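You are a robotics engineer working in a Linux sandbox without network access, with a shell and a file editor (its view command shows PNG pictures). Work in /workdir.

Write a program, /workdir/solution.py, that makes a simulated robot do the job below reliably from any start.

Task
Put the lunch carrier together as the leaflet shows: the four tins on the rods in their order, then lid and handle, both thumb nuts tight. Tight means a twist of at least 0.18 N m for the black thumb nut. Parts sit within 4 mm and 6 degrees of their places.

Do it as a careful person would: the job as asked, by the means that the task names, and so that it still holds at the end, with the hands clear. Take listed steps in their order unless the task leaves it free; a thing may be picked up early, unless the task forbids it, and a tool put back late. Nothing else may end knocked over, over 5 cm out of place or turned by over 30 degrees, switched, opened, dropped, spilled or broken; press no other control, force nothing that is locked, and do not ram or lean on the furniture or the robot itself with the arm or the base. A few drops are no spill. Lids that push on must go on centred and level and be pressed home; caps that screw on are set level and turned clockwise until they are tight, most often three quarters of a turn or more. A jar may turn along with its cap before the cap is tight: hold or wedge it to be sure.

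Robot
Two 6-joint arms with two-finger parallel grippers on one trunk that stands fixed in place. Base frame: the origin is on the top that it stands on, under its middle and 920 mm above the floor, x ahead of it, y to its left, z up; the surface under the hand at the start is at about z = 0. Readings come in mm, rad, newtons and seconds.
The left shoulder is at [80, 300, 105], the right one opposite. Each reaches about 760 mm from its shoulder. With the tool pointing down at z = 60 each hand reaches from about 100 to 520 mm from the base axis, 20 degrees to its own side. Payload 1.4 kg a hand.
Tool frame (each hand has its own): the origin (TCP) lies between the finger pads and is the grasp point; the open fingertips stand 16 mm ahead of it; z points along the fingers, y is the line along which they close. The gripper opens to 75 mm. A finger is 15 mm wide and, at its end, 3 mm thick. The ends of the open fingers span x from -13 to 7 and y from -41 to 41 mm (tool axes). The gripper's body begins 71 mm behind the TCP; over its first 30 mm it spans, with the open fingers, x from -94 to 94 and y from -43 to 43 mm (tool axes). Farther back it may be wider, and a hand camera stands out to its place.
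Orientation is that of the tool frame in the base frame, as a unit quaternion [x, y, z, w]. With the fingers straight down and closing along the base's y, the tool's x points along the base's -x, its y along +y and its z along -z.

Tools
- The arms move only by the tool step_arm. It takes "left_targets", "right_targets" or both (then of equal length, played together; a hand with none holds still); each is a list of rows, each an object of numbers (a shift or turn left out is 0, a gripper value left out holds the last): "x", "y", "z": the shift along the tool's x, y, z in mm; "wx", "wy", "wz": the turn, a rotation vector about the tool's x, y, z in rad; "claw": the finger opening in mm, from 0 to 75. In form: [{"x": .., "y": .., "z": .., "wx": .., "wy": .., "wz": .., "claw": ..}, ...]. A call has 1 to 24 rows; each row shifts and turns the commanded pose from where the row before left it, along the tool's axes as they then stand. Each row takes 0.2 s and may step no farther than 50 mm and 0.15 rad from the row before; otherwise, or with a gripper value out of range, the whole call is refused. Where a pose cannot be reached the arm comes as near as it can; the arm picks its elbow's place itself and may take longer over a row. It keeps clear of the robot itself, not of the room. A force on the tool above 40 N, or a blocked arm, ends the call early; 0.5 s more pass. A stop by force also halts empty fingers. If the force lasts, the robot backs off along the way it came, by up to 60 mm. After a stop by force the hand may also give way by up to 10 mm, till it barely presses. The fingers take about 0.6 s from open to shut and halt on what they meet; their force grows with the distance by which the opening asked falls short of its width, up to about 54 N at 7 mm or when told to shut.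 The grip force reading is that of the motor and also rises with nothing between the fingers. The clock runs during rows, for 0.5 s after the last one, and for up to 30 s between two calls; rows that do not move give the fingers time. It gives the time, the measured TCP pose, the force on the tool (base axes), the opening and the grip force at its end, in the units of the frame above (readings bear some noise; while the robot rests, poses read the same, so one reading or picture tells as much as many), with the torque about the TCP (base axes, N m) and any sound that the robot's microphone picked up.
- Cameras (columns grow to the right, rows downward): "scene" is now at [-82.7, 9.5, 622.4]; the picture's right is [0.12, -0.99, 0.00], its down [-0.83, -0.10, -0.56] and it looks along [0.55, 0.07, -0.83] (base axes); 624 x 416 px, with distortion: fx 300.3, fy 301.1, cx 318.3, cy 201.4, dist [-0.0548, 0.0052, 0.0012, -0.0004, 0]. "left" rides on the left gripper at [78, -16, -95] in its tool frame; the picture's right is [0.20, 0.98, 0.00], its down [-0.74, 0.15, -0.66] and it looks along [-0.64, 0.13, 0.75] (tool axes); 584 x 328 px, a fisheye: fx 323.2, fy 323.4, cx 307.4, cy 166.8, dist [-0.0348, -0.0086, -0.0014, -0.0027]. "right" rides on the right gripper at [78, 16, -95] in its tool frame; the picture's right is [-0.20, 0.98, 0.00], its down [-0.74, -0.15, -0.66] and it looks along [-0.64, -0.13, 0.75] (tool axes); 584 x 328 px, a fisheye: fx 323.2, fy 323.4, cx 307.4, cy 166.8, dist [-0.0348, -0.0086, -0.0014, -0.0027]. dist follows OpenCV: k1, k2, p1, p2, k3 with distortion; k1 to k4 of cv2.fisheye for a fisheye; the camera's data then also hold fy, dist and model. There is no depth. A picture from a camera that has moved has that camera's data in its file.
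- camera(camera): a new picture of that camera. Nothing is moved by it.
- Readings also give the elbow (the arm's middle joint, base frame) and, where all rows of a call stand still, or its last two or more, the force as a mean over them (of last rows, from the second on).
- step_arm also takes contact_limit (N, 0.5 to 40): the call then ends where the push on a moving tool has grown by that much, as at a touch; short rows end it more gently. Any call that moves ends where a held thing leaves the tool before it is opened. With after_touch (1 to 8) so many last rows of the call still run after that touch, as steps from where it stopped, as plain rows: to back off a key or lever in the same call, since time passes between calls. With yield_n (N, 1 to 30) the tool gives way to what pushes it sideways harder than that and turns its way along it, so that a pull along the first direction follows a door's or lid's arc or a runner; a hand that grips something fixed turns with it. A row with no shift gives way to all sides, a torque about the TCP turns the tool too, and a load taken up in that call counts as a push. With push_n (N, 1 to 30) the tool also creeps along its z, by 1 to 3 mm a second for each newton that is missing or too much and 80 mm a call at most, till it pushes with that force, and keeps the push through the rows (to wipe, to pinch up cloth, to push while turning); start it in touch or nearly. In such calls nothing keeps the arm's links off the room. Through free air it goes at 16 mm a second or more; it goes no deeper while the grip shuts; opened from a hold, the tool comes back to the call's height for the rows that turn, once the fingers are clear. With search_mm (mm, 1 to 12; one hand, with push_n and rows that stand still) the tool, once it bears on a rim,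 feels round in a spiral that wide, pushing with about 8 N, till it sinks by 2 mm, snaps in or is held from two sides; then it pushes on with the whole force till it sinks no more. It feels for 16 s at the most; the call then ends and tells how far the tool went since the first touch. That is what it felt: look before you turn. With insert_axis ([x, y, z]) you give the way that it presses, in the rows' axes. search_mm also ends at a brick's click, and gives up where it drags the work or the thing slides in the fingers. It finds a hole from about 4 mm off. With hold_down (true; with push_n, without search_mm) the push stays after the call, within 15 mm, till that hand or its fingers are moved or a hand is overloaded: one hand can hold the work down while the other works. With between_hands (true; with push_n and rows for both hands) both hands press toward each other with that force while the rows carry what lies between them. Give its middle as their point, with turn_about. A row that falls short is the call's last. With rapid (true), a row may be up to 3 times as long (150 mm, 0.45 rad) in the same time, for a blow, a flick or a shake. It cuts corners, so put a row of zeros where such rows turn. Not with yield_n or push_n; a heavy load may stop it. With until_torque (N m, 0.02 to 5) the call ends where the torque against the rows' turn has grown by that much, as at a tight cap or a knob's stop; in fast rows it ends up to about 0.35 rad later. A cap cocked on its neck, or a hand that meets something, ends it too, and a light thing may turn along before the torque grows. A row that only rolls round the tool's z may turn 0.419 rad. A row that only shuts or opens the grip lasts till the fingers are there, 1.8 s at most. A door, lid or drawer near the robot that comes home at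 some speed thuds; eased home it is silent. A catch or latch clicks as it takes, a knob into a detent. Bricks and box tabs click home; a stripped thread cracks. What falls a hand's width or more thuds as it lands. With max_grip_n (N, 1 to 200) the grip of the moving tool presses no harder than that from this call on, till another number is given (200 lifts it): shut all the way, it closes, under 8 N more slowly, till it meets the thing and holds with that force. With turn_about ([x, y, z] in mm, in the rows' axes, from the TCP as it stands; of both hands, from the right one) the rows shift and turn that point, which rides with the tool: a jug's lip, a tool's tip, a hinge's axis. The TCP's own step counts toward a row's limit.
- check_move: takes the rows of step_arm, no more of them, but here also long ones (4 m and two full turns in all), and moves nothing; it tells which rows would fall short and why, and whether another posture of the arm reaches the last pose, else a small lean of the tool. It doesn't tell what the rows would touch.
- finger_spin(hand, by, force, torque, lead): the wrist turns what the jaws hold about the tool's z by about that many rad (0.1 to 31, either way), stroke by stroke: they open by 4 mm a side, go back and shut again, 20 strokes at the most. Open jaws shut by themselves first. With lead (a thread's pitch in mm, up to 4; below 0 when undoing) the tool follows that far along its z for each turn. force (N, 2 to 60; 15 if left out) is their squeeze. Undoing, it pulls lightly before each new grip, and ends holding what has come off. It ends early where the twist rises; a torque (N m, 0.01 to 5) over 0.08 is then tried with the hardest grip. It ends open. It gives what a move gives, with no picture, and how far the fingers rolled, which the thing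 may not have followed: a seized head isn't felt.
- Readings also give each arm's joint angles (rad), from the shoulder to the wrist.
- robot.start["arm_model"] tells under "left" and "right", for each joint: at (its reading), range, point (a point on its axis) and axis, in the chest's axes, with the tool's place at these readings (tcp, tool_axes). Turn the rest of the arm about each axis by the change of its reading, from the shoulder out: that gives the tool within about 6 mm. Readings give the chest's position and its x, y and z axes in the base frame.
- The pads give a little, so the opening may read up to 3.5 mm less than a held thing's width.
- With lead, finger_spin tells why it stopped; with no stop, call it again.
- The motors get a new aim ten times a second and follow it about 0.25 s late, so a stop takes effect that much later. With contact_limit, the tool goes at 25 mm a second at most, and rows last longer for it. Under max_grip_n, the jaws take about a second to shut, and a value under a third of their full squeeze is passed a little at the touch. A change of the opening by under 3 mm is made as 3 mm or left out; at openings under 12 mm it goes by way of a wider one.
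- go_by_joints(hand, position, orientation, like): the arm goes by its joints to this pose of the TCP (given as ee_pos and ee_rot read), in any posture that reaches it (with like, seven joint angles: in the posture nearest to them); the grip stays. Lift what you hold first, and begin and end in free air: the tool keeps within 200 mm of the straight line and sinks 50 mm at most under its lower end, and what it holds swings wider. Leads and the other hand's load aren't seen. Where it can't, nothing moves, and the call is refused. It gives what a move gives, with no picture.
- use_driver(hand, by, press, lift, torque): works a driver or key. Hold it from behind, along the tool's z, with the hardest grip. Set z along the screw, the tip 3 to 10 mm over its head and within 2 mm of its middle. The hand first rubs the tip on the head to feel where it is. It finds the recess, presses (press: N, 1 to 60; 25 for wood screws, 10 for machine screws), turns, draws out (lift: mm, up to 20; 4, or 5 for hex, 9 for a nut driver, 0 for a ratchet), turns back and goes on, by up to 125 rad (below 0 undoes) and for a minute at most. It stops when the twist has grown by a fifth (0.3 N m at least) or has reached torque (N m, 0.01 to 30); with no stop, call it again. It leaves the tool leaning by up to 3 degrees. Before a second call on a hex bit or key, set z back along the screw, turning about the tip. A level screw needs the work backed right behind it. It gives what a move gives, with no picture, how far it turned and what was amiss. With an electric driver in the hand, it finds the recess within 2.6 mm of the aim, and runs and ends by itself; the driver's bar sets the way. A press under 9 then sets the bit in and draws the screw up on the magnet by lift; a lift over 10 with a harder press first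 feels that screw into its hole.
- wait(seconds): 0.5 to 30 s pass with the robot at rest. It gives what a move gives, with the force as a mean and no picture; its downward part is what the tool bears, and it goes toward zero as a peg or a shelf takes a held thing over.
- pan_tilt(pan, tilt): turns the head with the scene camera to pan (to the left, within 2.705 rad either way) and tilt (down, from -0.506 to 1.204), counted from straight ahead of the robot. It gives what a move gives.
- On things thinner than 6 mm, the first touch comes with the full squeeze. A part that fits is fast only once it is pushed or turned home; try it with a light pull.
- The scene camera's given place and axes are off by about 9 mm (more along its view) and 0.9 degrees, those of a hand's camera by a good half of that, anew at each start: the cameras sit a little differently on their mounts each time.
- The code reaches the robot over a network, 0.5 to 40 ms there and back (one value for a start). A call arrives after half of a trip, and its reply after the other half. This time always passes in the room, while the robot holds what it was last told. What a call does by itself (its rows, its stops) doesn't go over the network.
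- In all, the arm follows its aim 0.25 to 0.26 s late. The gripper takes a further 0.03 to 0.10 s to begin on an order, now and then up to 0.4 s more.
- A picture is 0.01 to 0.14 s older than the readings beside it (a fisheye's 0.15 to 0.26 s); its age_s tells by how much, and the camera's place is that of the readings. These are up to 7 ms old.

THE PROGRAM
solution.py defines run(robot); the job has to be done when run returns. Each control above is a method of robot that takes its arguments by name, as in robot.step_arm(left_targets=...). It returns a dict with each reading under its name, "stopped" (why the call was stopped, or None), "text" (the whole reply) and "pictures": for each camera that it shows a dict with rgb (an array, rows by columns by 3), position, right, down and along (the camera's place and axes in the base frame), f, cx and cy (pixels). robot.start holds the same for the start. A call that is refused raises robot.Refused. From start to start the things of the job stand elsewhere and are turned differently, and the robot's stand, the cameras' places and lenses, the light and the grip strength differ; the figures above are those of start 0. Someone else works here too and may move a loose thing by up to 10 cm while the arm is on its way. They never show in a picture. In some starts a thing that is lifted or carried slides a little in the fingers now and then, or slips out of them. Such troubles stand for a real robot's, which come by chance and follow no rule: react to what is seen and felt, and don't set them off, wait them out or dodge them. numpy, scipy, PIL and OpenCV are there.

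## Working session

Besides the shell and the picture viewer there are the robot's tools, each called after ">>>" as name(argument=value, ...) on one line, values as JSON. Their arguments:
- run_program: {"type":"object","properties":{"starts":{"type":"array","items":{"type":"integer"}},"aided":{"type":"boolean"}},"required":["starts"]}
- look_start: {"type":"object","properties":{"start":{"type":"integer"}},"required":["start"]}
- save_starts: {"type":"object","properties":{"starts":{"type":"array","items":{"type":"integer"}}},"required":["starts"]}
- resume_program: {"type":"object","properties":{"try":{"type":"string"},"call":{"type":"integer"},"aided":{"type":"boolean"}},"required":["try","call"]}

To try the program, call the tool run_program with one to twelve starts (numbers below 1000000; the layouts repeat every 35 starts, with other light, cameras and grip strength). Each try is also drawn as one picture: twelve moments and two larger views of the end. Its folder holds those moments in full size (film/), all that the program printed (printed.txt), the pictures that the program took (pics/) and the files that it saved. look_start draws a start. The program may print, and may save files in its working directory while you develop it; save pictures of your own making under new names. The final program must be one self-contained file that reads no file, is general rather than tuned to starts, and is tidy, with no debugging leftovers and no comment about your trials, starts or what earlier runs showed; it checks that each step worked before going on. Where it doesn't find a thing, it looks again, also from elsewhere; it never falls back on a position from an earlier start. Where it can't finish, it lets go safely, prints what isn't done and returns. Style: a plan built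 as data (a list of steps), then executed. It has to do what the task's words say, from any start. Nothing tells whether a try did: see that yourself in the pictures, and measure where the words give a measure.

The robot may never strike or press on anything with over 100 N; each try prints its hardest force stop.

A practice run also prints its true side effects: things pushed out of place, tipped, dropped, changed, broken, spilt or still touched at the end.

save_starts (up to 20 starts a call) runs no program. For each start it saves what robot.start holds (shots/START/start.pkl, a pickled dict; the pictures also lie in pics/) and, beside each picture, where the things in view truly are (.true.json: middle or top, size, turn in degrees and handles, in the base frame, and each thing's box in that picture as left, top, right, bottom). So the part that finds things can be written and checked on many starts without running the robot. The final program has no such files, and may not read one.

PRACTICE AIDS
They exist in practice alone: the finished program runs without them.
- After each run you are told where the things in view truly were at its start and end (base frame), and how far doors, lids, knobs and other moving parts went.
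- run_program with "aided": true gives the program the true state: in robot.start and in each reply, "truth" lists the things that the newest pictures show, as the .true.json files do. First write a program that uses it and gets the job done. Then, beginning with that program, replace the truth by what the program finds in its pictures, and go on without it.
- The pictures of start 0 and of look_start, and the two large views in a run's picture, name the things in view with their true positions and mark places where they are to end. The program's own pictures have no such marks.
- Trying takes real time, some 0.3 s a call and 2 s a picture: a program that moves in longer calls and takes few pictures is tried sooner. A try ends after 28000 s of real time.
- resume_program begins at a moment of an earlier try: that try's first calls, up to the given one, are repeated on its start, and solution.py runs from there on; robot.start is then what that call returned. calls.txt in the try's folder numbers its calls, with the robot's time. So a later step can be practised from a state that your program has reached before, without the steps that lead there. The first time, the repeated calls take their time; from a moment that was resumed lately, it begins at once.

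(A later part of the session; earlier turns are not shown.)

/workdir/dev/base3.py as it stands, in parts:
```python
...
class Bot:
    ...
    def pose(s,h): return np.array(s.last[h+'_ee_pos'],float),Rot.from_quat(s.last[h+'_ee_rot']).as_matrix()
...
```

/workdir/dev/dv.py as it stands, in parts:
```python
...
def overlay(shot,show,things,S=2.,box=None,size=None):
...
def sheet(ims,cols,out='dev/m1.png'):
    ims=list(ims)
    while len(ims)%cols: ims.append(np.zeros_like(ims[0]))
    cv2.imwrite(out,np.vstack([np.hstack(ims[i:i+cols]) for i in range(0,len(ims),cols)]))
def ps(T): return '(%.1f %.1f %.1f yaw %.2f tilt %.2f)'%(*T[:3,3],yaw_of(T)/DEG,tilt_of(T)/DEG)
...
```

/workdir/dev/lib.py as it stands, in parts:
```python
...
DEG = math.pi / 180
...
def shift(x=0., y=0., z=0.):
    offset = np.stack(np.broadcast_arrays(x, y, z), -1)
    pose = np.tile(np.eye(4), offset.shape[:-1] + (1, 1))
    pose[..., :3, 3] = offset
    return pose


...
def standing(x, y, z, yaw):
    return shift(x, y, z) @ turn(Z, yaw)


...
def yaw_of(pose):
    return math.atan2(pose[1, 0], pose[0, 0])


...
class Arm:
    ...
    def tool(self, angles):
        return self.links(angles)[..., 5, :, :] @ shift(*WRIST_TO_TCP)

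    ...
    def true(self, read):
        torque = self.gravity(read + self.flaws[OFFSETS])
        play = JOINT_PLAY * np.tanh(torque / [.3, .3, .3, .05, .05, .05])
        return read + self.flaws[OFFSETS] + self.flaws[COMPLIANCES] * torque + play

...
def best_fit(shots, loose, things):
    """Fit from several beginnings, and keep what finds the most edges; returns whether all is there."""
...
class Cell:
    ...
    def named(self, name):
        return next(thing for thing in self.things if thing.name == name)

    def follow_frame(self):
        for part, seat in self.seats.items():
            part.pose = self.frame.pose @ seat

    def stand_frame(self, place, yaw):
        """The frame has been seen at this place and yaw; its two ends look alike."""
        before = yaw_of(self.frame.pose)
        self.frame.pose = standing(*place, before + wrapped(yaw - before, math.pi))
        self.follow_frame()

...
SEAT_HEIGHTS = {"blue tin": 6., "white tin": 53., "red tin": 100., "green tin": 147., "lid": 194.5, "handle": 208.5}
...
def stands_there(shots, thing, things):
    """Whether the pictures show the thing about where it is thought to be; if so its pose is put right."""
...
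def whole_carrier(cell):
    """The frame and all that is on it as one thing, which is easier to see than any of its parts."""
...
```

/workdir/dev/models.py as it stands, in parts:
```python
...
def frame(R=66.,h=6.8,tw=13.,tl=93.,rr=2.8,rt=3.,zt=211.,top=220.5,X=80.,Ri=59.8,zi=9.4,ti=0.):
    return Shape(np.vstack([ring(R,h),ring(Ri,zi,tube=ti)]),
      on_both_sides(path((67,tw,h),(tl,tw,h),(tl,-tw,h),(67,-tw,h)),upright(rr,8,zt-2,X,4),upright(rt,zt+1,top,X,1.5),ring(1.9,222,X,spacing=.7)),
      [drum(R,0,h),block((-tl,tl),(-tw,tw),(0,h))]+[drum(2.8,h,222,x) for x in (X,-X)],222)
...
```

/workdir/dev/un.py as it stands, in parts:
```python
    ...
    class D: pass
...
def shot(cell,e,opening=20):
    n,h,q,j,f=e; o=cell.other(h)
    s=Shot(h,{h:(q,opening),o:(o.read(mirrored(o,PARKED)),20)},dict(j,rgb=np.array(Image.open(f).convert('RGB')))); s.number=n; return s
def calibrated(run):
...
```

```bash
cd /workdir; cat src/80_cell.py src/85_grips.py; cat dev/un.py; cat dev/t60.py
```

```text
# ---------------------------------------------------------------- moving

STICKING = np.array([.05, .12, .05, .6, .6, .62]) * DEG          # how far a moving joint trails its aim
TIN_SAG = np.array([0, .0016, .0018, .018, .019, .025]) * DEG    # how far a tin bends each joint, per mm of lever
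QUICK, LADEN, GENTLE = 32., 16., 5.                              # mm a row
NARROW = 20.


class Hand(Arm):
    """An arm with its latest readings, what it was last told, and what it holds."""

    def __init__(self, name, reply):
        super().__init__(name)
        self.hear(reply)
        self.aim = self.wanted = self.now
        self.heading, self.claw = np.zeros(6), min(self.opening, 75.)
        self.held, self.grip, self.last_shot = None, None, None
        self.twists = []    # what it has read while turning its nut

    def hear(self, reply):
        self.now, self.opening = self.reading(reply), reply[self.name + "_opening"]
        self.force, self.torque = np.array(reply[self.name + "_force"]), np.array(reply[self.name + "_torque"])

    def holds(self, shape):
        return self.held is not None and self.held.shape is shape

    def pressed(self):
        """Whether something bears on the hand from below harder than the joints' friction can feign."""
        return self.force[2] > 16

    def where(self):
        return self.tool(self.true(self.now))

    def meant(self):
        return self.tool(self.true(self.wanted))

    def miss(self, goal):
        """How far from where the goal has them the held thing's holes are, or else the fingertips."""
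        marks = carry(inverse(self.grip), self.held.shape.holes) if self.held else [[0, 0, 10]]
        return carry(self.where(), marks) - carry(goal, marks)

    def told(self, read):
        """The pose of the tool as the robot reckons it."""
        return self.base @ inverse(self.shoulder()) @ self.tool(read)

    def lead(self, read):
        """How far the aim has to be ahead of the joints, for their friction and for the load."""
        lead = STICKING * self.heading
        if self.holds(TIN):
            lead = lead + TIN_SAG * self.jacobian(read, carry(self.tool(read) @ inverse(self.grip), [[0, 0, 22]])[0])[5]
        return lead

    def learn(self, share):
        """The robot's aim drifts from call to call: put this share of the present miss down to that."""
        self.aim = self.aim - share * (self.wanted - self.now)

    def reachable_part(self, angles):
        """The true angles that the arm was last sent to, and from there these, up to the first that is beyond a limit."""
        angles = np.vstack([self.true(self.wanted), angles])
        room = self.room(angles)
        return angles[:np.argmin(np.r_[room >= min(0, room[0]) - 0.3 * DEG, False])]

    def rows_along(self, reads, pace):
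        """Rows for step_arm along these read angles, with a soft start and end."""
        reads = np.vstack([self.wanted, reads])
        tools = self.tool(reads)
        turns = Rotation.from_matrix(tools[1:, :3, :3] @ tools[:-1, :3, :3].transpose(0, 2, 1)).magnitude()
        way = np.r_[0, np.cumsum(np.maximum(norm(np.diff(tools[:, :3, 3], axis=0)), 340 * turns) + 1e-9)]
        speeds = np.ones(math.ceil(way[-1] / pace + 0.9))
        speeds[[0, -1]] = 0.5
        rows = []
        for mark in way[-1] * np.cumsum(speeds) / speeds.sum():
            wanted = np.array([np.interp(mark, way, joint) for joint in reads.T])
            self.heading = np.where(np.abs(wanted - self.wanted) > 0.04 * DEG, np.sign(wanted - self.wanted), self.heading)
            aim = np.clip(wanted + self.lead(wanted), JOINT_LOW, JOINT_HIGH)
            size = step_between(self.told(self.aim), self.told(aim))
            poses = self.told(np.linspace(self.aim, aim, 2 + int(max(norm(size[:3]) / 0.14, norm(size[3:]) / 46))))
            for step in inverse(poses[:-1]) @ poses[1:]:
                rows.append(dict(zip(("wx", "wy", "wz", "x", "y", "z"), step_between(np.eye(4), step).tolist())))
            self.aim, self.wanted = aim, wanted
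        return rows


class Cell:
    """The robot, and what is known of the things before it."""

    def __init__(self, robot):
        self.robot, self.chance = robot, np.random.default_rng(0)
        self.hands = [Hand(name, robot.start) for name in ("left", "right")]
        self.things, self.frame = [UNSEEN], None
        self.seats = {}    # the parts that are on the rods: their poses in the frame's axes
        self.last_grip, self.failed_grips = None, []    # (hand, pose of the tool)

    def other(self, hand):
        return self.hands[hand is self.hands[0]]

    def named(self, name):
        return next(thing for thing in self.things if thing.name == name)

    def follow_frame(self):
        for part, seat in self.seats.items():
            part.pose = self.frame.pose @ seat

    def stand_frame(self, place, yaw):
        """The frame has been seen at this place and yaw; its two ends look alike."""
        before = yaw_of(self.frame.pose)
        self.frame.pose = standing(*place, before + wrapped(yaw - before, math.pi))
        self.follow_frame()

    def call(self, rows, **options):
        """One call of step_arm, with rows for one hand or both: {hand: rows}."""
        reply = self.robot.step_arm(**{hand.name + "_targets": own for hand, own in rows.items()}, **options)
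        for hand in self.hands:
            hand.hear(reply)
            if hand.held:
                hand.held.pose = hand.where() @ inverse(hand.grip)
        return reply

    def drive(self, ways, pace, still=1, **options):
        """Follow true angles, {hand: angles}, as far as the arms reach; returns why they stopped early, if they did."""
        parts = {hand: hand.reachable_part(angles) for hand, angles in ways.items()}
        rows = {hand: hand.rows_along(hand.read(angles), pace) for hand, angles in parts.items()}
        count = max(map(len, rows.values())) + still
        for hand, own in rows.items():
            own[0]["claw"] = float(hand.claw)
            own += [{"x": 0.}] * (count - len(own))
        for at in range(0, count, 24):
            reply = self.call({hand: own[at:at + 24] for hand, own in rows.items()}, **options)
            stopped = reply["stopped"] or ("out of reach" if "out of reach" in reply["text"] else None)
            if stopped:
                for hand in ways:
                    hand.aim, hand.wanted, hand.heading = hand.now, hand.now, np.zeros(6)
                return stopped
        return "out of reach" if any(len(parts[hand]) <= len(ways[hand]) for hand in ways) else None

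    def slide(self, hand, goal, pace, **options):
        """Move the tool straight to a pose."""
        start = hand.meant()
        step = step_between(start, goal)
        count = 2 + int(norm(step * [25, 25, 25, .1, .1, .1]))
        tools = np.array([nudged(start, share * step) for share in np.linspace(0, 1, count)])
        return self.drive({hand: hand.solve(tools)}, pace, **options)

    def wiggle(self, hand):
        """Move the held thing in small circles and turns, so that it slips past an edge that it has caught on."""
        phase, pose = np.linspace(0, 4 * math.pi, 33), hand.meant() @ inverse(hand.grip)
        swing = 2.7 * np.sin(phase / 4)
        poses = shift(swing * np.cos(phase), swing * np.sin(phase)) @ pose @ turn(Z, swing * np.sin(1.5 * phase) / 100)
        return self.drive({hand: hand.solve(poses @ hand.grip)}, 2.5, still=2)

    def ease_down(self, hand, goal, slack, pace=3.):
        """Lower the held thing, with a wiggle if it stays higher than the slack allows."""
        stopped = self.slide(hand, goal, pace)
        return stopped if stopped or hand.miss(goal)[:, 2].max() < slack else self.wiggle(hand)

    def settle(self, hand, goal, within, rounds=10):
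        """Come to rest at a pose in free air; returns whether that worked."""
        for _ in range(rounds):
            if self.slide(hand, goal, GENTLE) or hand.pressed():
                return False
            if norm(hand.miss(goal) * [1, 1, 0.5]).max() < within:
                return True
            hand.learn(0.7)
            behind = hand.wanted - hand.now
            hand.heading = np.where(np.abs(behind) > 0.15 * DEG, np.sign(behind), hand.heading)
        return False

    def set_claw(self, hands, opening, **options):
        for hand in hands:
            hand.claw = opening
        self.call({hand: [{"claw": float(opening)}, {"x": 0.}] for hand in hands}, **options)

    def room(self, hand):
        load = carry(inverse(hand.grip), hand.held.shape.points) if hand.held else np.zeros((0, 3))
        other = self.other(hand)
        return Room(hand, max(hand.claw, hand.opening), [thing for thing in self.things if thing is not hand.held], load,
                    balls_of(other, other.true(other.now), other.opening), hand.holds(TIN))

    def travel(self, hand, goal):
        """Bring the arm to these true angles by a clear way."""
        way, margin = self.room(hand).route(hand.true(hand.wanted), goal, self.chance)
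        stopped = self.drive({hand: way}, min(LADEN if hand.held else QUICK, 1.5 * margin), still=3)
        if stopped:
            raise Trouble("the %s arm stopped on its way: %s" % (hand.name, stopped))
        hand.learn(0.4)

    def snap(self, hand):
        picture = self.robot.camera(camera=hand.name)["pictures"][hand.name]
        hand.last_shot = Shot(hand, {each: (each.now, each.opening) for each in self.hands}, picture)
        return hand.last_shot


# ---------------------------------------------------------------- choosing grips and places

KNOB_TILTS = np.array([28, 34, 40, 46]) * DEG


@dataclass
class Grips:
    """Poses of the tool in a thing's own axes, the opening to come with, and what it reads when the thing is held."""
    poses: np.ndarray
    opening: float
    width: tuple


def rim_grips():
    lug, side, ahead, tilt = combinations([0, math.pi], [1, -1], np.arange(35, 146, 10) * DEG,
                                          np.array([33, 40, 47]) * DEG)
    height = 39.5 + 16 * np.cos(tilt) + 6 * np.sin(tilt)
    return turn(Z, lug - side * ahead) @ shift(59.2, 0, height) @ leaning(side * math.pi / 2, tilt)


def knob_grips(height):
    azimuth, tilt = combinations(np.arange(0, 360, 15) * DEG, KNOB_TILTS)
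    return shift(z=height) @ leaning(azimuth, tilt) @ shift(z=-9)


def bar_grips():
    end, around, along = combinations([0, math.pi], np.arange(-50, 51, 10) * DEG, np.arange(0, 51, 10) * DEG)
    return turn(Z, end) @ shift(z=53.3) @ turn(X, around) @ leaning(0, along) @ shift(z=-4)


def rod_grips():
    rod, height, azimuth, tilt = combinations([0, math.pi], [70, 100], np.arange(30, 331, 15) * DEG,
                                              np.array([58, 66]) * DEG)
    return turn(Z, rod) @ shift(ROD_X, 0, height) @ leaning(azimuth, tilt) @ shift(z=-3)


GRIPS = {FRAME: Grips(rod_grips(), 44, (1.2, 9)), TIN: Grips(rim_grips(), 22, (1.2, 8)),
         LID: Grips(knob_grips(26.5), 40, (15, 24)), HANDLE: Grips(bar_grips(), 40, (14, 23)),
         NUT: Grips(knob_grips(13.5), 44, (21, 30))}
STAND_OFF, LIFT, CLEAR_ABOVE, FULL_GRIP = 55., 45., ROD_TOP + 13, 200


def grip_steps(tools, lift):
    """The tool at a grip, on its way there along the fingers, and above it."""
    return np.stack([tools @ shift(z=-back) for back in (0, STAND_OFF / 2, STAND_OFF)]
                    + [shift(z=up) @ tools for up in np.linspace(0, lift, 2 + int(lift // 35))[1:]], -3)


def grip_cost(cell, hand, thing, poses, grips, lift=LIFT, also=()):
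    """[pose, grip]: how awkward it is for the hand to take or leave the thing there, with the other arm parked."""
    middles, radii = balls_of(cell.other(hand), mirrored(cell.other(hand), PARKED), NARROW)
    room = Room(hand, GRIPS[thing.shape].opening, [other for other in (*cell.things, *also) if other is not thing],
                other_arm=(middles[radii > 40], radii[radii > 40] + 8))
    tools = poses[:, None] @ grips
    tilt, reach = np.arccos(np.clip(-tools[..., 2, 2], -1, 1)) / DEG, norm((tools - hand.base)[..., :2, 3])
    return room.cost(grip_steps(tools, lift)) + (tilt - 30) ** 2 / 4 + np.maximum(reach - 460, 0) ** 2 / 4


def clearances(cell, thing, poses):
    """For each pose the gap from the thing's outline to all else, the trays' floors left aside."""
    others = [Thing("rim", Shape(NO_EDGES, NO_EDGES, TRAY.solids[1:]), other.pose) if other.shape is TRAY else other
              for other in cell.things if other is not thing]
    outline = thing.shape.edges[::6, :3] * [1, 1, 0] + [0, 0, 3]
    return gaps_to(others + FIXTURES, carry(poses, outline), np.zeros(len(outline))).min(1)


def over_tray(cell, poses):
    return np.any([tray.shape.solids[0].distance(carry(inverse(tray.pose), poses[:, :3, 3] * [1, 1, 0]), 1) < 1
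                   for tray in cell.things if tray.shape is TRAY], 0)


def free_places(cell, thing):
    """Poses in which the thing can stand for a while: on the table or on a tray's floor, clear of all else."""
    x, y, yaw = combinations(np.arange(130, 480, 25), np.arange(-200, 620, 25), np.arange(0, 180, 22.5) * DEG)
    poses = standing(x, y, 0, yaw)
    poses[over_tray(cell, poses), 2, 3] = TRAY_FLOOR
    apart = np.min([norm(poses[:, :2, 3] - other.pose[:2, 3]) for other in cell.things
                    if other is not thing and other.shape is not TRAY], 0)
    poses = poses[(clearances(cell, thing, poses) > 14) & (apart > 70)]
    poses = poses[cell.chance.permutation(len(poses))[:120]]
    return np.concatenate([poses, poses @ turn(Z, math.pi)])


def next_move(cell, thing, goal_costs, detour):
    """How to bring the thing nearer to its goal: (hand, grip, where to put it down or None for the goal itself).

    goal_costs holds for each hand and grip how awkward the goal is to reach so; detour is what putting it down costs."""
    grips, moves = GRIPS[thing.shape].poses, []
    here = {hand: grip_cost(cell, hand, thing, thing.pose[None], grips)[0] for hand in cell.hands}
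    for hand, tool in cell.failed_grips:
        apart = (thing.pose @ grips - tool)[:, :3]
        here[hand] += 500 * np.exp(-norm(apart[..., 3]) / 300 - norm(apart[..., 2]))
    for hand in cell.hands:
        costs = here[hand] + goal_costs[hand]
        moves.append((costs.min(), hand, grips[costs.argmin()], None))
    least = min(costs.min() for costs in here.values()) + min(costs.min() for costs in goal_costs.values())
    if min(move[0] for move in moves) > least + detour:
        places = free_places(cell, thing)

        def by_way_of_places(hand, costs):
            best = np.argsort(costs)[:np.clip(np.sum(costs < costs.min() + 400), 1, 14)]
            total = grip_cost(cell, hand, thing, places, grips[best]) + costs[best]
            return total.min(1), best[total.argmin(1)]

        onward = np.min([by_way_of_places(hand, goal_costs[hand])[0] for hand in cell.hands], 0)
        for hand in cell.hands:
            costs, chosen = by_way_of_places(hand, here[hand])
            best = np.argmin(costs + onward)
            moves.append((costs[best] + onward[best] + detour, hand, grips[chosen[best]], places[best]))
    cost, *move = min(moves, key=lambda move: move[0])
    if not np.isfinite(cost):
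        raise Trouble("no way to bring the %s to its place" % thing.name)
    return move
# shots of an unaided run, rebuilt from its pictures
from wrap import *
import glob,re
from PIL import Image
def piclist(run):
    F=[(int(os.path.basename(f).split('_')[0]),os.path.basename(f).split('_')[1][:-4],f) for f in glob.glob('/workdir/runs/%s/pics/*.png'%run)]
    return sorted(x for x in F if x[0]>0 and x[1]!='scene')
def rebuild(run):
    start=pickle.load(open('/workdir/shots/0/start.pkl','rb'))
    class D: pass
    D.start=start; cell=Cell(D); H={h.name:h for h in cell.hands}; out=[]
    for h in cell.hands: h.flaws=np.zeros(24)
    for n,cam,f in piclist(run):
        j=json.load(open(f[:-3]+'json')); h=H[cam]
        P=pose_of(j['position'],Rotation.from_matrix(np.transpose([j['right'],j['down'],j['along']])).as_matrix())
        out.append((n,h,h.solve(P@inverse(h.mount)),j,f))
    for h in cell.hands: h.flaws=FLAW_MEAN.copy()
    return cell,out
def shot(cell,e,opening=20):
    n,h,q,j,f=e; o=cell.other(h)
    s=Shot(h,{h:(q,opening),o:(o.read(mirrored(o,PARKED)),20)},dict(j,rgb=np.array(Image.open(f).convert('RGB')))); s.number=n; return s
def calibrated(run):
    ck='/tmp/cal_%s.pkl'%run; cell,E=rebuild(run)
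    if os.path.exists(ck):
        fl,cell.things=load(ck)
        for h,f in zip(cell.hands,fl): h.flaws=f
    else:
        k=[i for i,e in enumerate(E) if e[1].name=='right'][0]; k=[i for i,e in enumerate(E) if i>k and (e[1].name=='left' or i>=k+14)][0]
        lib.rise=lambda c:None; lib.survey_shots=lambda c,s:[shot(cell,e) for e in E[:k]]
        survey(cell); dump(([h.flaws for h in cell.hands],cell.things),ck)
    cell.frame=cell.named('frame'); return cell,E
def groups(E):
    return ' '.join('%d%s%s'%(n,h.name[0],'' if h.tool(q)[2,3]>275 else '*') for n,h,q,j,f in E)
from un import *
cell,E=calibrated(sys.argv[1])
for t in cell.things: print(t.name,ps(t.pose))
print(groups([e for e in E if e[0]>int(sys.argv[2])]))
```

```bash
cd /workdir; export OMP_NUM_THREADS=1; cat runs/029_start113/printed.txt; ls runs/029_start113 runs/029_start113/film; cd dev; cat wrap.py; python3 t60.py 029_start113 1150
```

```text
Done: find the parts
Done: stand the frame within reach of both hands
Done: put the blue tin on the rods
Done: put the white tin on the rods
Done: put the red tin on the rods
Done: put the green tin on the rods
Done: put the lid on the rods
Done: put the handle on the rods
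Done: start the left nut
Done: start the right nut
Could not tighten both nuts: the carrier is not where it was
Could not tighten both nuts: the carrier is not where it was
Could not tighten both nuts: the carrier is not where it was
Could not tighten both nuts: the carrier is not where it was
Could not tighten both nuts: the carrier is not where it was
Could not tighten both nuts: a hand has missed its nut
Done: let go and take the hands clear
Not done: tighten both nuts; take the hands clear
runs/029_start113:
calls.txt
film
film.png
pics
printed.txt
solution.py

runs/029_start113/film:
00_0s.png
01_59s.png
02_136s.png
03_257s.png
04_431s.png
05_675s.png
06_1043s.png
07_1289s.png
08_1596s.png
09_1968s.png
10_2550s.png
11_3122s.png
import sys, os, pickle, time, traceback, copy, json
sys.path.insert(0,'/workdir/dev')
import lib
from lib import *
np.set_printoptions(precision=2,suppress=True,linewidth=200)
def ps(T): return '(%.1f %.1f %.1f yaw %.2f tilt %.2f)'%(*T[:3,3],yaw_of(T)/DEG,tilt_of(T)/DEG)
SHAPES={n:getattr(lib,n) for n in ('TIN','FRAME','LID','HANDLE','NUT','TRAY','UNSEEN')}
class Pk(pickle.Pickler):
    def persistent_id(s,o):
        for n,v in SHAPES.items():
            if o is v: return n
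        if isinstance(o,Rec): return 'ROBOT'
class Un(pickle.Unpickler):
    def persistent_load(s,n): return SHAPES.get(n)
def off(t,F):
    p=carry(inverse(F.pose)@t.pose,t.shape.holes); return (p-np.sign(p[:,:1])*[80,0,0]-[0,0,222]).ravel()
def dump(o,f):
    with open(f,'wb') as h: Pk(h).dump(o)
def load(f):
    with open(f,'rb') as h: L=Un(h).load()
    if isinstance(L,dict) and 'log' in L:
        import glob
        F=sorted((p for p in glob.glob(os.path.dirname(f)+'/pics/*.png') if '/000_' not in p),key=lambda p:int(p.split('/')[-1].split('_')[0])); N=[e[0] for e in L['log'] if e[1]=='camera']
        L['pics']=dict(zip(N[::-1],F[::-1]))
    return L
def extra(r): return [l for l in r['text'].split('\n') if not l.startswith(('hardest press','left_','right_','chest','head','time','left joints','right joints'))]
class Rec:
    def __init__(s,robot,n=0): s.r=robot; s.start=robot.start; s.Refused=robot.Refused; s.n=n; s.log=[]; s.cell=None; s.truth={}; s.nuts={}; s.last=robot.start; s.fits=[]; s.t0=time.time()
    def __getattr__(s,name):
        if name.startswith('__'): raise AttributeError(name)
        def f(**kw):
            r=getattr(s.r,name)(**kw); s.n+=1
            for t in r.get('truth') or []:
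                s.truth[t['name']]=t
                if 'nut' in t['name'] and t['centre'][2]>200:
                    k=[k for k,o in s.nuts.items() if norm(np.subtract(o['centre'],t['centre']))<60]; s.nuts[k[0] if k else len(s.nuts)]=t
            if 'left_ee_pos' in r:
                s.last=r
                if [l for l in extra(r) if not l.startswith('stops so far')]: print('   [%d]'%s.n,extra(r))
            st={h.name:(h.aim.copy(),h.wanted.copy(),h.heading.copy(),h.lead(h.wanted),h.held and h.held.name) for h in s.cell.hands} if s.cell else None
            s.log.append((s.n,name,{k:(len(v) if k.endswith('targets') else v) for k,v in kw.items()},{k:v for k,v in r.items() if k not in('pictures','text')},st)); return r
        return f
    def ck(s,tag=''):
        for h in s.cell.hands:
            if h.last_shot: h.last_shot.kept_gradients=None
        dump(s.cell,f'ck_{s.n}.pkl'); print('== checkpoint',s.n,tag,'t=%.0f real=%.0f cpu=%.0f mem=%d'%(s.last['time_s'],time.time()-s.t0,time.process_time(),__import__('resource').getrusage(0).ru_maxrss//1024))
def begin(robot,resume=None):
    R=Rec(robot)
    if resume: R.n=resume[1]; cell=load('/workdir/runs/%s/ck_%d.pkl'%resume); cell.robot=R
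    else: cell=Cell(R)
    R.cell=cell; fit0=lib.best_fit
    def fit(shots,loose,things,*a,**kw):
        b=copy.copy(things); S=[copy.copy(x) for x in shots]; TT=[copy.copy(t) for t in things]; P=[t.pose for t in loose]
        for x in S: x.kept_gradients=x.rgb=None
        ok=fit0(shots,loose,things,*a,**kw)
        R.fits.append(dict(n=R.n,shots=S,things=TT,loose={TT[things.index(t)]:v for t,v in loose.items()},args=a,kw=kw,after=[t.pose for t in loose],cams=[x.pose for x in shots],support=[t.support for t in loose]))
        for t,p in zip(loose,P): d=step_between(p,t.pose); print('   fit#%d [%d] %s %s moved'%(len(R.fits)-1,R.n,t.name,ps(t.pose)),(d[:3]/DEG).round(1),d[3:].round(1),'sup %.2f %.2f %.2f'%(*t.support,t.seen),'' if ok else 'NO',off(t,cell.frame).round(1) if len(loose)>1 and t.shape is not FRAME else '')
        return ok
    lib.best_fit=fit; sn=Cell.snap
    def snap(c,h): s=sn(c,h); s.number=R.n; return s
    Cell.snap=snap
    return R,cell
def finish(R): dump(dict(log=R.log,fits=R.fits),'log.pkl'); print(' '*2100)
def named(cell,n): return [t for t in cell.things if t.name==n][0]
def state(R,h,tag=''): print('  ',tag,'[%d]'%R.n,'miss',step_between(h.meant(),h.where())*[1/DEG,1/DEG,1/DEG,1,1,1],'F',R.last[h.name+'_force'],'T',R.last[h.name+'_torque'],'open',h.opening)
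def main(robot,body,resume=None):
    R,cell=begin(robot,resume)
    try: body(R,cell)
    except Exception: traceback.print_exc(file=sys.stdout)
    finish(R)
def tru(R,tag='',what=('nut',),cam='scene'):
    r=R.camera(camera=cam)
    print('  T',tag,[(t['name'][-5:],t['centre'],t['yaw'],t['tilt']) for t in r.get('truth') or [] if any(w in t['name'] for w in what)])
blue tin (394.3 614.5 4.4 yaw 71.57 tilt 0.00)
white tin (218.2 -119.6 4.4 yaw 88.58 tilt 0.00)
red tin (190.2 687.6 4.3 yaw 67.90 tilt 0.00)
green tin (248.3 528.5 4.5 yaw 70.02 tilt 0.00)
lid (398.3 -115.5 3.7 yaw 94.29 tilt 0.00)
frame (345.8 251.6 0.9 yaw 136.19 tilt 0.00)
handle (379.1 49.6 3.9 yaw 1.37 tilt 0.00)
first nut (190.3 0.5 4.0 yaw -0.00 tilt 0.00)
second nut (239.0 59.5 3.9 yaw -0.00 tilt 0.00)
tray (316.6 -56.2 -0.7 yaw 91.37 tilt 0.00)
tray (270.4 590.0 -0.8 yaw 70.23 tilt 0.00)
1157l* 1158r* 1166l* 1167r* 1175l* 1176r* 1184l* 1185r* 1193l* 1194r* 1202l* 1203r* 1211l* 1212r* 1230l* 1235l* 1241l 1243l 1245l 1247l 1249l 1251l 1253l 1256l 1258l 1261l 1263l 1265l 1267l 1269l 1272r 1274r 1276r 1279r 1281r 1283r 1285r 1288r 1290r 1293r 1295r 1297r 1299r 1301r 1304l* 1309l 1311l 1313l 1315l 1317l 1319l 1321l 1324l 1327l 1330l 1332l 1334l 1336l 1339l 1342r 1344r 1346r 1348r 1350r 1352r 1354r 1357r 1359r 1362r 1364r 1366r 1368r 1370r 1373l* 1378l 1380l 1382l 1384l 1386l 1388l 1390l 1393l 1396l* 1400l 1402l 1404l 1406l 1408l 1411r 1413r 1415r 1417r 1419r 1421r 1423r 1426r 1428r 1431r 1433r 1435r 1437r 1439r 1442l* 1447l 1449l 1451l 1453l 1455l 1457l 1459l 1462l 1466l 1469l 1471l 1473l 1475l 1477l 1480r 1482r 1484r 1486r 1488r 1490r 1492r 1495r 1497r 1500r 1502r 1504r 1506r 1508r 1511l* 1516l 1518l 1520l 1522l 1524l 1526l 1528l 1531l 1533l* 1537l 1539l 1541l 1543l 1545l 1548r 1550r 1552r 1554r 1556r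 1558r 1560r 1563r 1565r 1568r 1570r 1572r 1574r 1576r 1579l* 1583l* 1589r* 1592r* 1596l* 1597r*
```

```bash
cd /workdir; cat runs/029_start125/printed.txt; cat runs/029_start198/printed.txt; cat src/40_shapes.py; cat dev/vf.py
```

```text
Done: find the parts
Could not stand the frame within reach of both hands: the frame can't be stood so that both rods are in reach
Could not stand the frame within reach of both hands: the frame can't be stood so that both rods are in reach
Done: stand the frame within reach of both hands
Done: put the blue tin on the rods
Done: put the white tin on the rods
Done: put the red tin on the rods
Done: put the green tin on the rods
Done: put the lid on the rods
Done: put the handle on the rods
Done: start the left nut
Done: start the right nut
Could not tighten both nuts: no room to turn the nuts
Could not tighten both nuts: no room to turn the nuts
Could not tighten both nuts: no room to turn the nuts
Could not tighten both nuts: no room to turn the nuts
Could not tighten both nuts: no room to turn the nuts
Could not tighten both nuts: no room to turn the nuts
Done: let go and take the hands clear
Not done: tighten both nuts; take the hands clear
Done: find the parts
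Done: stand the frame within reach of both hands
Done: put the blue tin on the rods
Done: put the white tin on the rods
Done: put the red tin on the rods
Done: put the green tin on the rods
Done: put the lid on the rods
Done: put the handle on the rods
Done: start the left nut
Done: start the right nut
Could not tighten both nuts: the carrier is not where it was
Done: tighten both nuts
Done: take the hands clear


# ---------------------------------------------------------------- shapes: edges to look for, solids that hide and block

class Solid:
    """The convex hull of some points."""

    def __init__(self, points):
        self.points = np.array(points, float)
        self.planes = np.unique(ConvexHull(self.points).equations.round(4), axis=0)
        self.low, self.high = self.points.min(0), self.points.max(0)

    def distance(self, points, within):
        """From each point to the solid; right to a few mm up to `within`."""
        distance = norm(np.maximum(np.maximum(self.low - points, points - self.high), 0))
        near = distance < within
        by_planes = (points[near] @ self.planes[:, :3].T + self.planes[:, 3]).max(-1)
        distance[near] = np.where(distance[near] > 0, np.maximum(distance[near], by_planes), by_planes)
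        return distance

    def hides(self, eye, points, grown):
        outside = self.planes[:, :3] @ eye + self.planes[:, 3] - grown
        rate = (points - eye) @ self.planes[:, :3].T
        crossing = -outside / np.where(np.abs(rate) < 1e-9, 1e-9, rate)
        return np.where(rate <= -1e-9, crossing, 0).max(1) < np.where(rate > -1e-9, crossing, 1).min(1, initial=1)


def drum(radius, bottom, top, x=0., top_radius=None):
    angles = np.linspace(0, 2 * math.pi, 24 if radius > 20 else 10, endpoint=False)
    return Solid([(x + r * math.cos(a), r * math.sin(a), z) for a in angles
                  for r, z in ((radius, bottom), (top_radius or radius, top))])


def block(xs, ys, zs):
    return Solid(np.transpose(combinations(xs, ys, zs)))


def edge_points(points, tangents, thickness):
    """Rows of (point, tangent, signed offset): an edge itself, or the two outlines of a tube around it."""
    return np.vstack([np.c_[points, tangents, np.full(len(points), offset)] for offset in {thickness, -thickness}])


def ring(radius, z, x=0., tube=0., spacing=None):
    count = round(2 * math.pi * radius / (spacing or (4 if radius > 20 else 2)))
    angles = np.arange(count) * 2 * math.pi / count
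    cos, sin, zero = np.cos(angles), np.sin(angles), np.zeros(count)
    return edge_points(np.c_[x + radius * cos, radius * sin, zero + z], np.c_[-sin, cos, zero], tube)


def line(start, end, tube=0., spacing=2.5):
    start, end = np.array(start, float), np.array(end, float)
    count = math.ceil(norm(end - start) / spacing)
    points = start + ((np.arange(count) + 0.5) / count)[:, None] * (end - start)
    return edge_points(points, np.tile(unit(end - start), (count, 1)), tube)


def upright(radius, bottom, top, x=0., spacing=2.5):
    return line((x, 0, bottom), (x, 0, top), radius, spacing)


def path(*corners, spacing=2.5):
    return np.vstack([line(a, b, spacing=spacing) for a, b in zip(corners, corners[1:])])


def on_both_sides(*edges):
    edges = np.vstack(edges)
    return np.vstack([edges, edges * [-1, -1, 1, -1, -1, 1, 1]])


@dataclass(eq=False)
class Shape:
    """Origin under the middle, x towards an eyelet."""
    body: np.ndarray
    ends: np.ndarray
    solids: list
    holes: np.ndarray = field(default_factory=lambda: np.zeros((1, 3)))    # where the rods go in

    def __post_init__(self):
        self.edges = np.vstack([self.body, self.ends])
        self.points = np.vstack([solid.points for solid in self.solids])
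        self.radius, self.height = norm(self.points[:, :2]).max(), self.points[:, 2].max()


def eyelets(z):
    return np.array([[ROD_X, 0, z], [-ROD_X, 0, z]])


NO_EDGES = np.zeros((0, 7))
ROD_X, ROD_TOP, TRAY_FLOOR = 80., 222., 4.
TIN = Shape(
    np.vstack([ring(59.7, 50.9, tube=1.3), ring(59.8, 5.5), ring(54.5, 0), upright(59.8, 8, 47)]),
    on_both_sides(ring(8.8, 48.3, ROD_X), ring(4, 48.3, ROD_X), ring(8.8, 30.7, ROD_X), ring(4, 30.7, ROD_X),
                  upright(8.8, 32, 47, ROD_X, 1.5),
                  *[line((62, y, z), (72, y, z), spacing=2) for y in (5.7, -5.7) for z in (31.5, 47.5)]),
    [drum(59.8, 5.5, 50), drum(54.5, 0, 5.5), block((-74, 74), (-5.7, 5.7), (31.5, 47.5))]
    + [drum(8.8, 30.7, 48.3, x) for x in (ROD_X, -ROD_X)], eyelets(30.7))
FRAME = Shape(
    np.vstack([ring(66, 6.5), ring(59.5, 8.8)]),
    on_both_sides(path((67, 12.7, 6.5), (92.5, 12.7, 6.5), (92.5, -12.7, 6.5), (67, -12.7, 6.5)),
                  upright(2.8, 8, 209, ROD_X, 4), upright(3.1, 212, 220.5, ROD_X, 1.5),
                  ring(1.9, ROD_TOP, ROD_X, spacing=0.7)),
    [drum(66, 0, 6.5), block((-92.5, 92.5), (-12.7, 12.7), (0, 6.5))]
    + [drum(2.8, 6.5, ROD_TOP, x) for x in (ROD_X, -ROD_X)])
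ROD = Shape(NO_EDGES, NO_EDGES, [drum(12, 0, ROD_TOP + 6)])    # with some allowance for where it may trail
LID = Shape(
    np.vstack([ring(61.8, 9), ring(10.3, 31), ring(10.3, 20.7), upright(10.3, 22, 30)]),
    on_both_sides(ring(8.8, 14.9, ROD_X), ring(3.9, 14.9, ROD_X), ring(8.8, 6, ROD_X),
                  line((63, 5.8, 14), (72, 5.8, 14)), line((63, -5.8, 14), (72, -5.8, 14))),
    [drum(61.8, 8, 16, top_radius=20), drum(10.3, 16, 31)] + [drum(8.8, 6, 14.9, x) for x in (ROD_X, -ROD_X)], eyelets(6))
HANDLE = Shape(
    line((-30, 0, 53), (30, 0, 53), 9.9),
    on_both_sides(ring(11.6, 7.1, ROD_X), ring(4, 7.1, ROD_X),
                  path((74, 12, 6.2), (40.5, 12, 6.2), (40.5, 12, 63), (40.5, -12, 63), (40.5, -12, 6.2), (74, -12, 6.2))),
    [block((-40, 40), (-7, 7), (46, 60))] + [block((39 * side, 41 * side), (-12, 12), (0, 63)) for side in (1, -1)]
    + [block((41 * side, 88 * side), (-9, 9), (0, 6)) for side in (1, -1)], eyelets(0))
NUT = Shape(
    np.vstack([ring(13.5, 18), ring(13.5, 8.5), upright(13.5, 10, 17, spacing=1.5)]),
    np.vstack([ring(8.5, 1), upright(8.5, 2, 8, spacing=1.5)]),
    [drum(13.5, 8.5, 18), drum(8.5, 0, 8.5)])
TRAY = Shape(
    on_both_sides(line((164, -158, 14.5), (164, 158, 14.5), spacing=8),
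                  line((-144, 178.5, 14.5), (144, 178.5, 14.5), spacing=8)),
    NO_EDGES,
    [block((-164, 164), (-178, 178), (0, TRAY_FLOOR))]
    + [block((156 * side, 163 * side), (-178, 178), (0, 14)) for side in (1, -1)]
    + [block((-164, 164), (170 * side, 177 * side), (0, 14)) for side in (1, -1)])
# view fits: vf.py run idx[,idx...] [size]
import sys; sys.path.insert(0,'/workdir/dev')
from wrap import *
from dv import overlay,sheet
def getfit(L,i,after=True):
    f=L['fits'][i]; S=[copy.copy(s) for s in f['shots']]; TT=[copy.copy(t) for t in f['things']]; loose={TT[f['things'].index(t)]:v for t,v in f['loose'].items()}
    for s in S:
        if s.rgb is None: s.rgb=np.ascontiguousarray(cv2.imread(L['pics'][s.number])[:,:,::-1])
    if after:
        for s,p in zip(S,f['cams']): s.pose=p
        for t,p in zip(loose,f['after']): t.pose=p
    return S,loose,TT
if __name__=='__main__':
    ims=[]
    for a in sys.argv[1:]:
        run,idx=a.split(':'); L=load(f'runs/{run}/log.pkl')
        for i in idx.split(','):
            S,loose,TT=getfit(L,int(i)); ims+=[overlay(s,loose,TT,1.6) for s in S]
    sheet(ims,2)
```

```bash
cd /workdir; export OMP_NUM_THREADS=1; cat dev/dv.py; cat > dev/t61.py <<'E'
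from un import *
from dv import overlay,sheet
run=sys.argv[1]; cell,E=calibrated(run); D={e[0]:e for e in E}
x,y,yaw=map(float,sys.argv[2].split(','))
cell.frame.pose=standing(x,y,0.9,yaw*DEG)
for n,h in SEAT_HEIGHTS.items(): cell.seats[cell.named(n)]=shift(z=h)
for n,s in (('first nut',1),('second nut',-1)): cell.seats[cell.named(n)]=shift(80*s,0,215)
cell.follow_frame()
a,b=map(int,sys.argv[3].split('-'))
shots=[shot(cell,e) for e in E if a<=e[0]<=b and e[1].tool(e[2])[2,3]>275]
car=whole_carrier(cell); print(stands_there(shots,car,[car]),ps(car.pose),car.support,car.seen)
cell.stand_frame(car.pose[:3,3],yaw_of(car.pose))
ims=[]
for n in sys.argv[4].split(','):
    s=shot(cell,D[int(n)],44); c=whole_carrier(cell); ims.append(overlay(s,[c],[c],1.4)); sh=[s]
    ok=best_fit(sh,{c: np.r_[[0.3 * DEG] * 2, 0.06, 5, 5, 1.5]},[c]); print(n,ok,ps(c.pose),np.round(c.support,2),round(c.seen,2), 'tool',ps(s.arm.tool(s.arm.true(s.read))))
    ims.append(overlay(s,[c],[c],1.4))
sheet(ims,2)
E
cd dev; python3 t61.py 029_start113 322,276,71 1241-1301 1230,1235,1304,1373
```

```text
from lib import *
import lib, pickle, time, sys, json, glob
np.set_printoptions(precision=2,suppress=True,linewidth=200)
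def mkshot(arms,l):
    a=arms[l['cam']]; hands=[]
    for b in arms.values(): hands+=hand_solids(b.tool(b.true(b.reading(l['last']))),l['last'][b.name+'_opening'])
    s=Shot(a,a.reading(l['last']),hands,l['pictures'][a.name]); s.log=l; return s
def getarms(run):
    arms={'left':Arm('left'),'right':Arm('right')}
    for a,f in zip(arms.values(),pickle.load(open(f'dev/flaws_{run}.pkl','rb'))): a.flaws=f
    return arms
def tpose(t): return standing(*t['centre'][:2],t['foot_top_z'][0],t['yaw']*DEG)
def overlay(shot,show,things,S=2.,box=None,size=None):
    im=shot.rgb[:,:,::-1]
    if box is None: M=np.array([[S,0,(S-1)/2],[0,S,(S-1)/2]]); size=(int(584*S),int(328*S))
    else: S=size/(2*box[2]); M=np.array([[S,0,-S*(box[0]-box[2])],[0,S,-S*(box[1]-box[2])]]); size=(size,size)
    im=cv2.warpAffine(np.ascontiguousarray(im),M,size,flags=cv2.INTER_CUBIC)
    for t in show:
        i,P,uv,n=seen_edges(shot,t,things)
        for u in uv@M[:,:2].T+M[:,2]: cv2.circle(im,tuple(np.round(u*16).astype(int)),16,(0,255,255),-1,cv2.LINE_AA,4)
    return im
def zoom(shot,t,things,size=400,show=None):
    uv=shot.project(carry(t.pose,t.shape.edges[:,:3])); uv=np.clip(uv,0,[584,328]); c=(uv.min(0)+uv.max(0))/2
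    return overlay(shot,show or [t],things,box=(*c,max(10,np.ptp(uv,axis=0).max()/2+6)),size=size)
def sheet(ims,cols,out='dev/m1.png'):
    ims=list(ims)
    while len(ims)%cols: ims.append(np.zeros_like(ims[0]))
    cv2.imwrite(out,np.vstack([np.hstack(ims[i:i+cols]) for i in range(0,len(ims),cols)]))
def ps(T): return '(%.1f %.1f %.1f yaw %.2f tilt %.2f)'%(*T[:3,3],yaw_of(T)/DEG,tilt_of(T)/DEG)
def load9(run):
    log,S,T=pickle.load(open(f'runs/{run}/log.pkl','rb'))
    hands={n:Hand(n,log[0][3]) for n in ('left','right')}; shots=[]; cams=[i for i,l in enumerate(log) if l[1]=='camera']
    for i,(n,read,rgb,f,m,b) in zip(cams,S):
        r=log[i-1][3]; shots.append(Shot(hands[n],{h:(h.reading(r),r[h.name+'_opening']) for h in hands.values()},dict(rgb=rgb,f=f[0],fy=f[1],cx=m[0],cy=m[1],dist=b[:4][::-1])))
    return list(hands.values()),shots,log
def truths(log):
    T={}
    for l in log:
        for t in l[3].get('truth') or []:
            if t['name'].split()[-1] in ('tin','frame','lid','handle','nut','tray'): T[t['name'],(round(t['centre'][0]),) if 'nut' in t['name'] else 0]=t
    return list(T.values())
def plot(x,ys,title='',size=(300,260),line=False,xl=None,yl=None):
    im=np.full((size[1],size[0],3),255,np.uint8); x=np.asarray(x,float); ys=np.atleast_2d(np.asarray(ys,float))
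    xl=xl or (x.min(),x.max()); yl=yl or (np.nanmin(ys),np.nanmax(ys)); f=lambda a,b:(int(35+(a-xl[0])/(xl[1]-xl[0]+1e-9)*(size[0]-45)),int(size[1]-20-(b-yl[0])/(yl[1]-yl[0]+1e-9)*(size[1]-40)))
    cv2.line(im,f(xl[0],0),f(xl[1],0),(200,200,200)); cv2.line(im,f(0,yl[0]),f(0,yl[1]),(200,200,200))
    for y,c in zip(ys,[(200,0,0),(0,150,0),(0,0,220),(0,150,200),(150,0,150),(0,0,0)]):
        P=[f(a,b) for a,b in zip(x,y)]
        for p in P: cv2.circle(im,p,2,c,-1)
        if line: cv2.polylines(im,[np.array(P)],False,c)
    for t,p in ((title,(60,12)),('%.2f'%yl[1],(0,24)),('%.2f'%yl[0],(0,size[1]-20)),('%.2f'%xl[0],(30,size[1]-5)),('%.2f'%xl[1],(size[0]-45,size[1]-5))): cv2.putText(im,t,p,0,.4,(0,0,0))
    return im
True (321.7 276.8 -0.1 yaw 71.53 tilt 0.00) (np.float64(0.535208189112473), np.float64(0.5035626822903777)) 0.5221626484788356
1230 False (334.5 293.1 8.1 yaw 68.39 tilt 0.29) [0.27 0.18] 0.23 tool (297.3 377.7 236.5 yaw 139.34 tilt 94.92)
1235 True (322.8 275.0 1.9 yaw 70.52 tilt 0.50) [0.43 0.57] 0.49 tool (331.0 381.3 242.5 yaw 156.21 tilt 95.70)
1304 False (337.5 296.9 10.6 yaw 70.51 tilt 0.92) [0.4  0.29] 0.35 tool (295.1 379.3 234.8 yaw 139.65 tilt 95.15)
1373 True (342.7 293.8 12.8 yaw 72.75 tilt 0.58) [0.44 0.41] 0.43 tool (295.0 378.8 235.2 yaw 141.96 tilt 94.82)
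```

View /workdir/dev/m1.png

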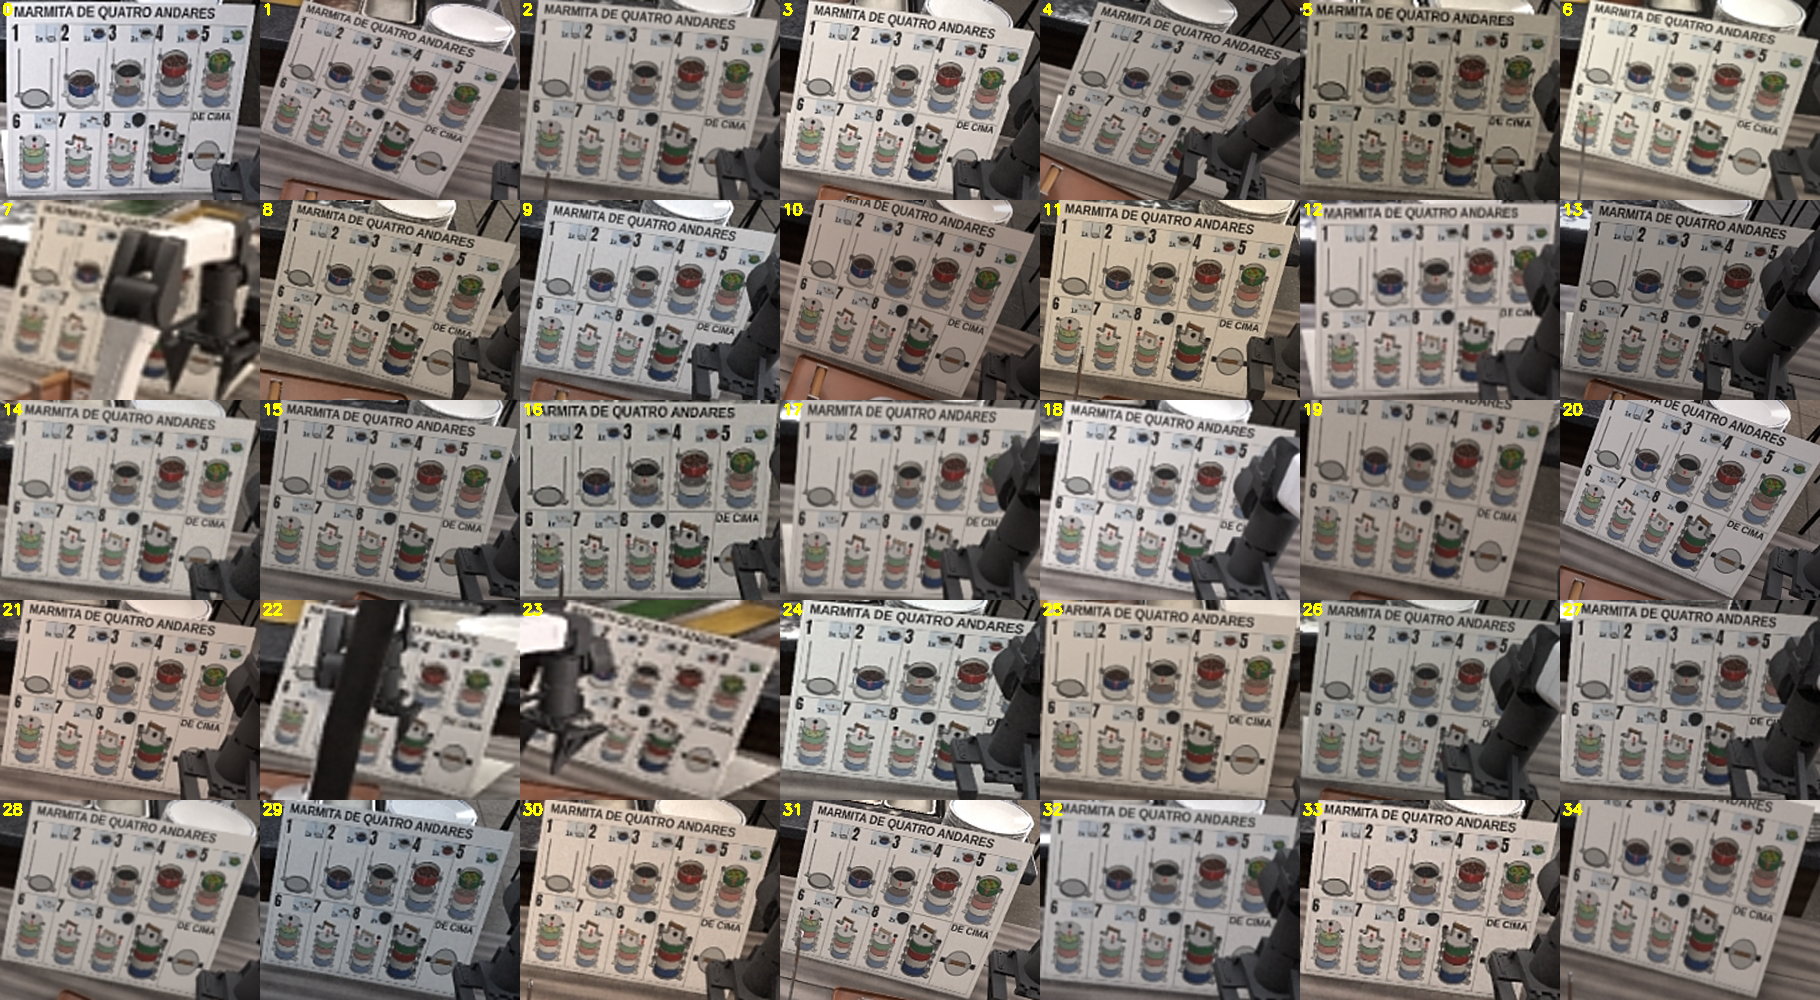

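```bash
cd /workdir; export OMP_NUM_THREADS=1; python3 dev/t61.py 029_start113 322,276,71 1241-1301 1230,1235,1304,1373
```

```text
True (321.7 276.8 -0.1 yaw 71.53 tilt 0.00) (np.float64(0.535208189112473), np.float64(0.5035626822903777)) 0.5221626484788356
1230 False (334.5 293.1 8.1 yaw 68.39 tilt 0.29) [0.27 0.18] 0.23 tool (297.3 377.7 236.5 yaw 139.34 tilt 94.92)
1235 True (322.8 275.0 1.9 yaw 70.52 tilt 0.50) [0.43 0.57] 0.49 tool (331.0 381.3 242.5 yaw 156.21 tilt 95.70)
1304 False (337.5 296.9 10.6 yaw 70.51 tilt 0.92) [0.4  0.29] 0.35 tool (295.1 379.3 234.8 yaw 139.65 tilt 95.15)
1373 True (342.7 293.8 12.8 yaw 72.75 tilt 0.58) [0.44 0.41] 0.43 tool (295.0 378.8 235.2 yaw 141.96 tilt 94.82)
```

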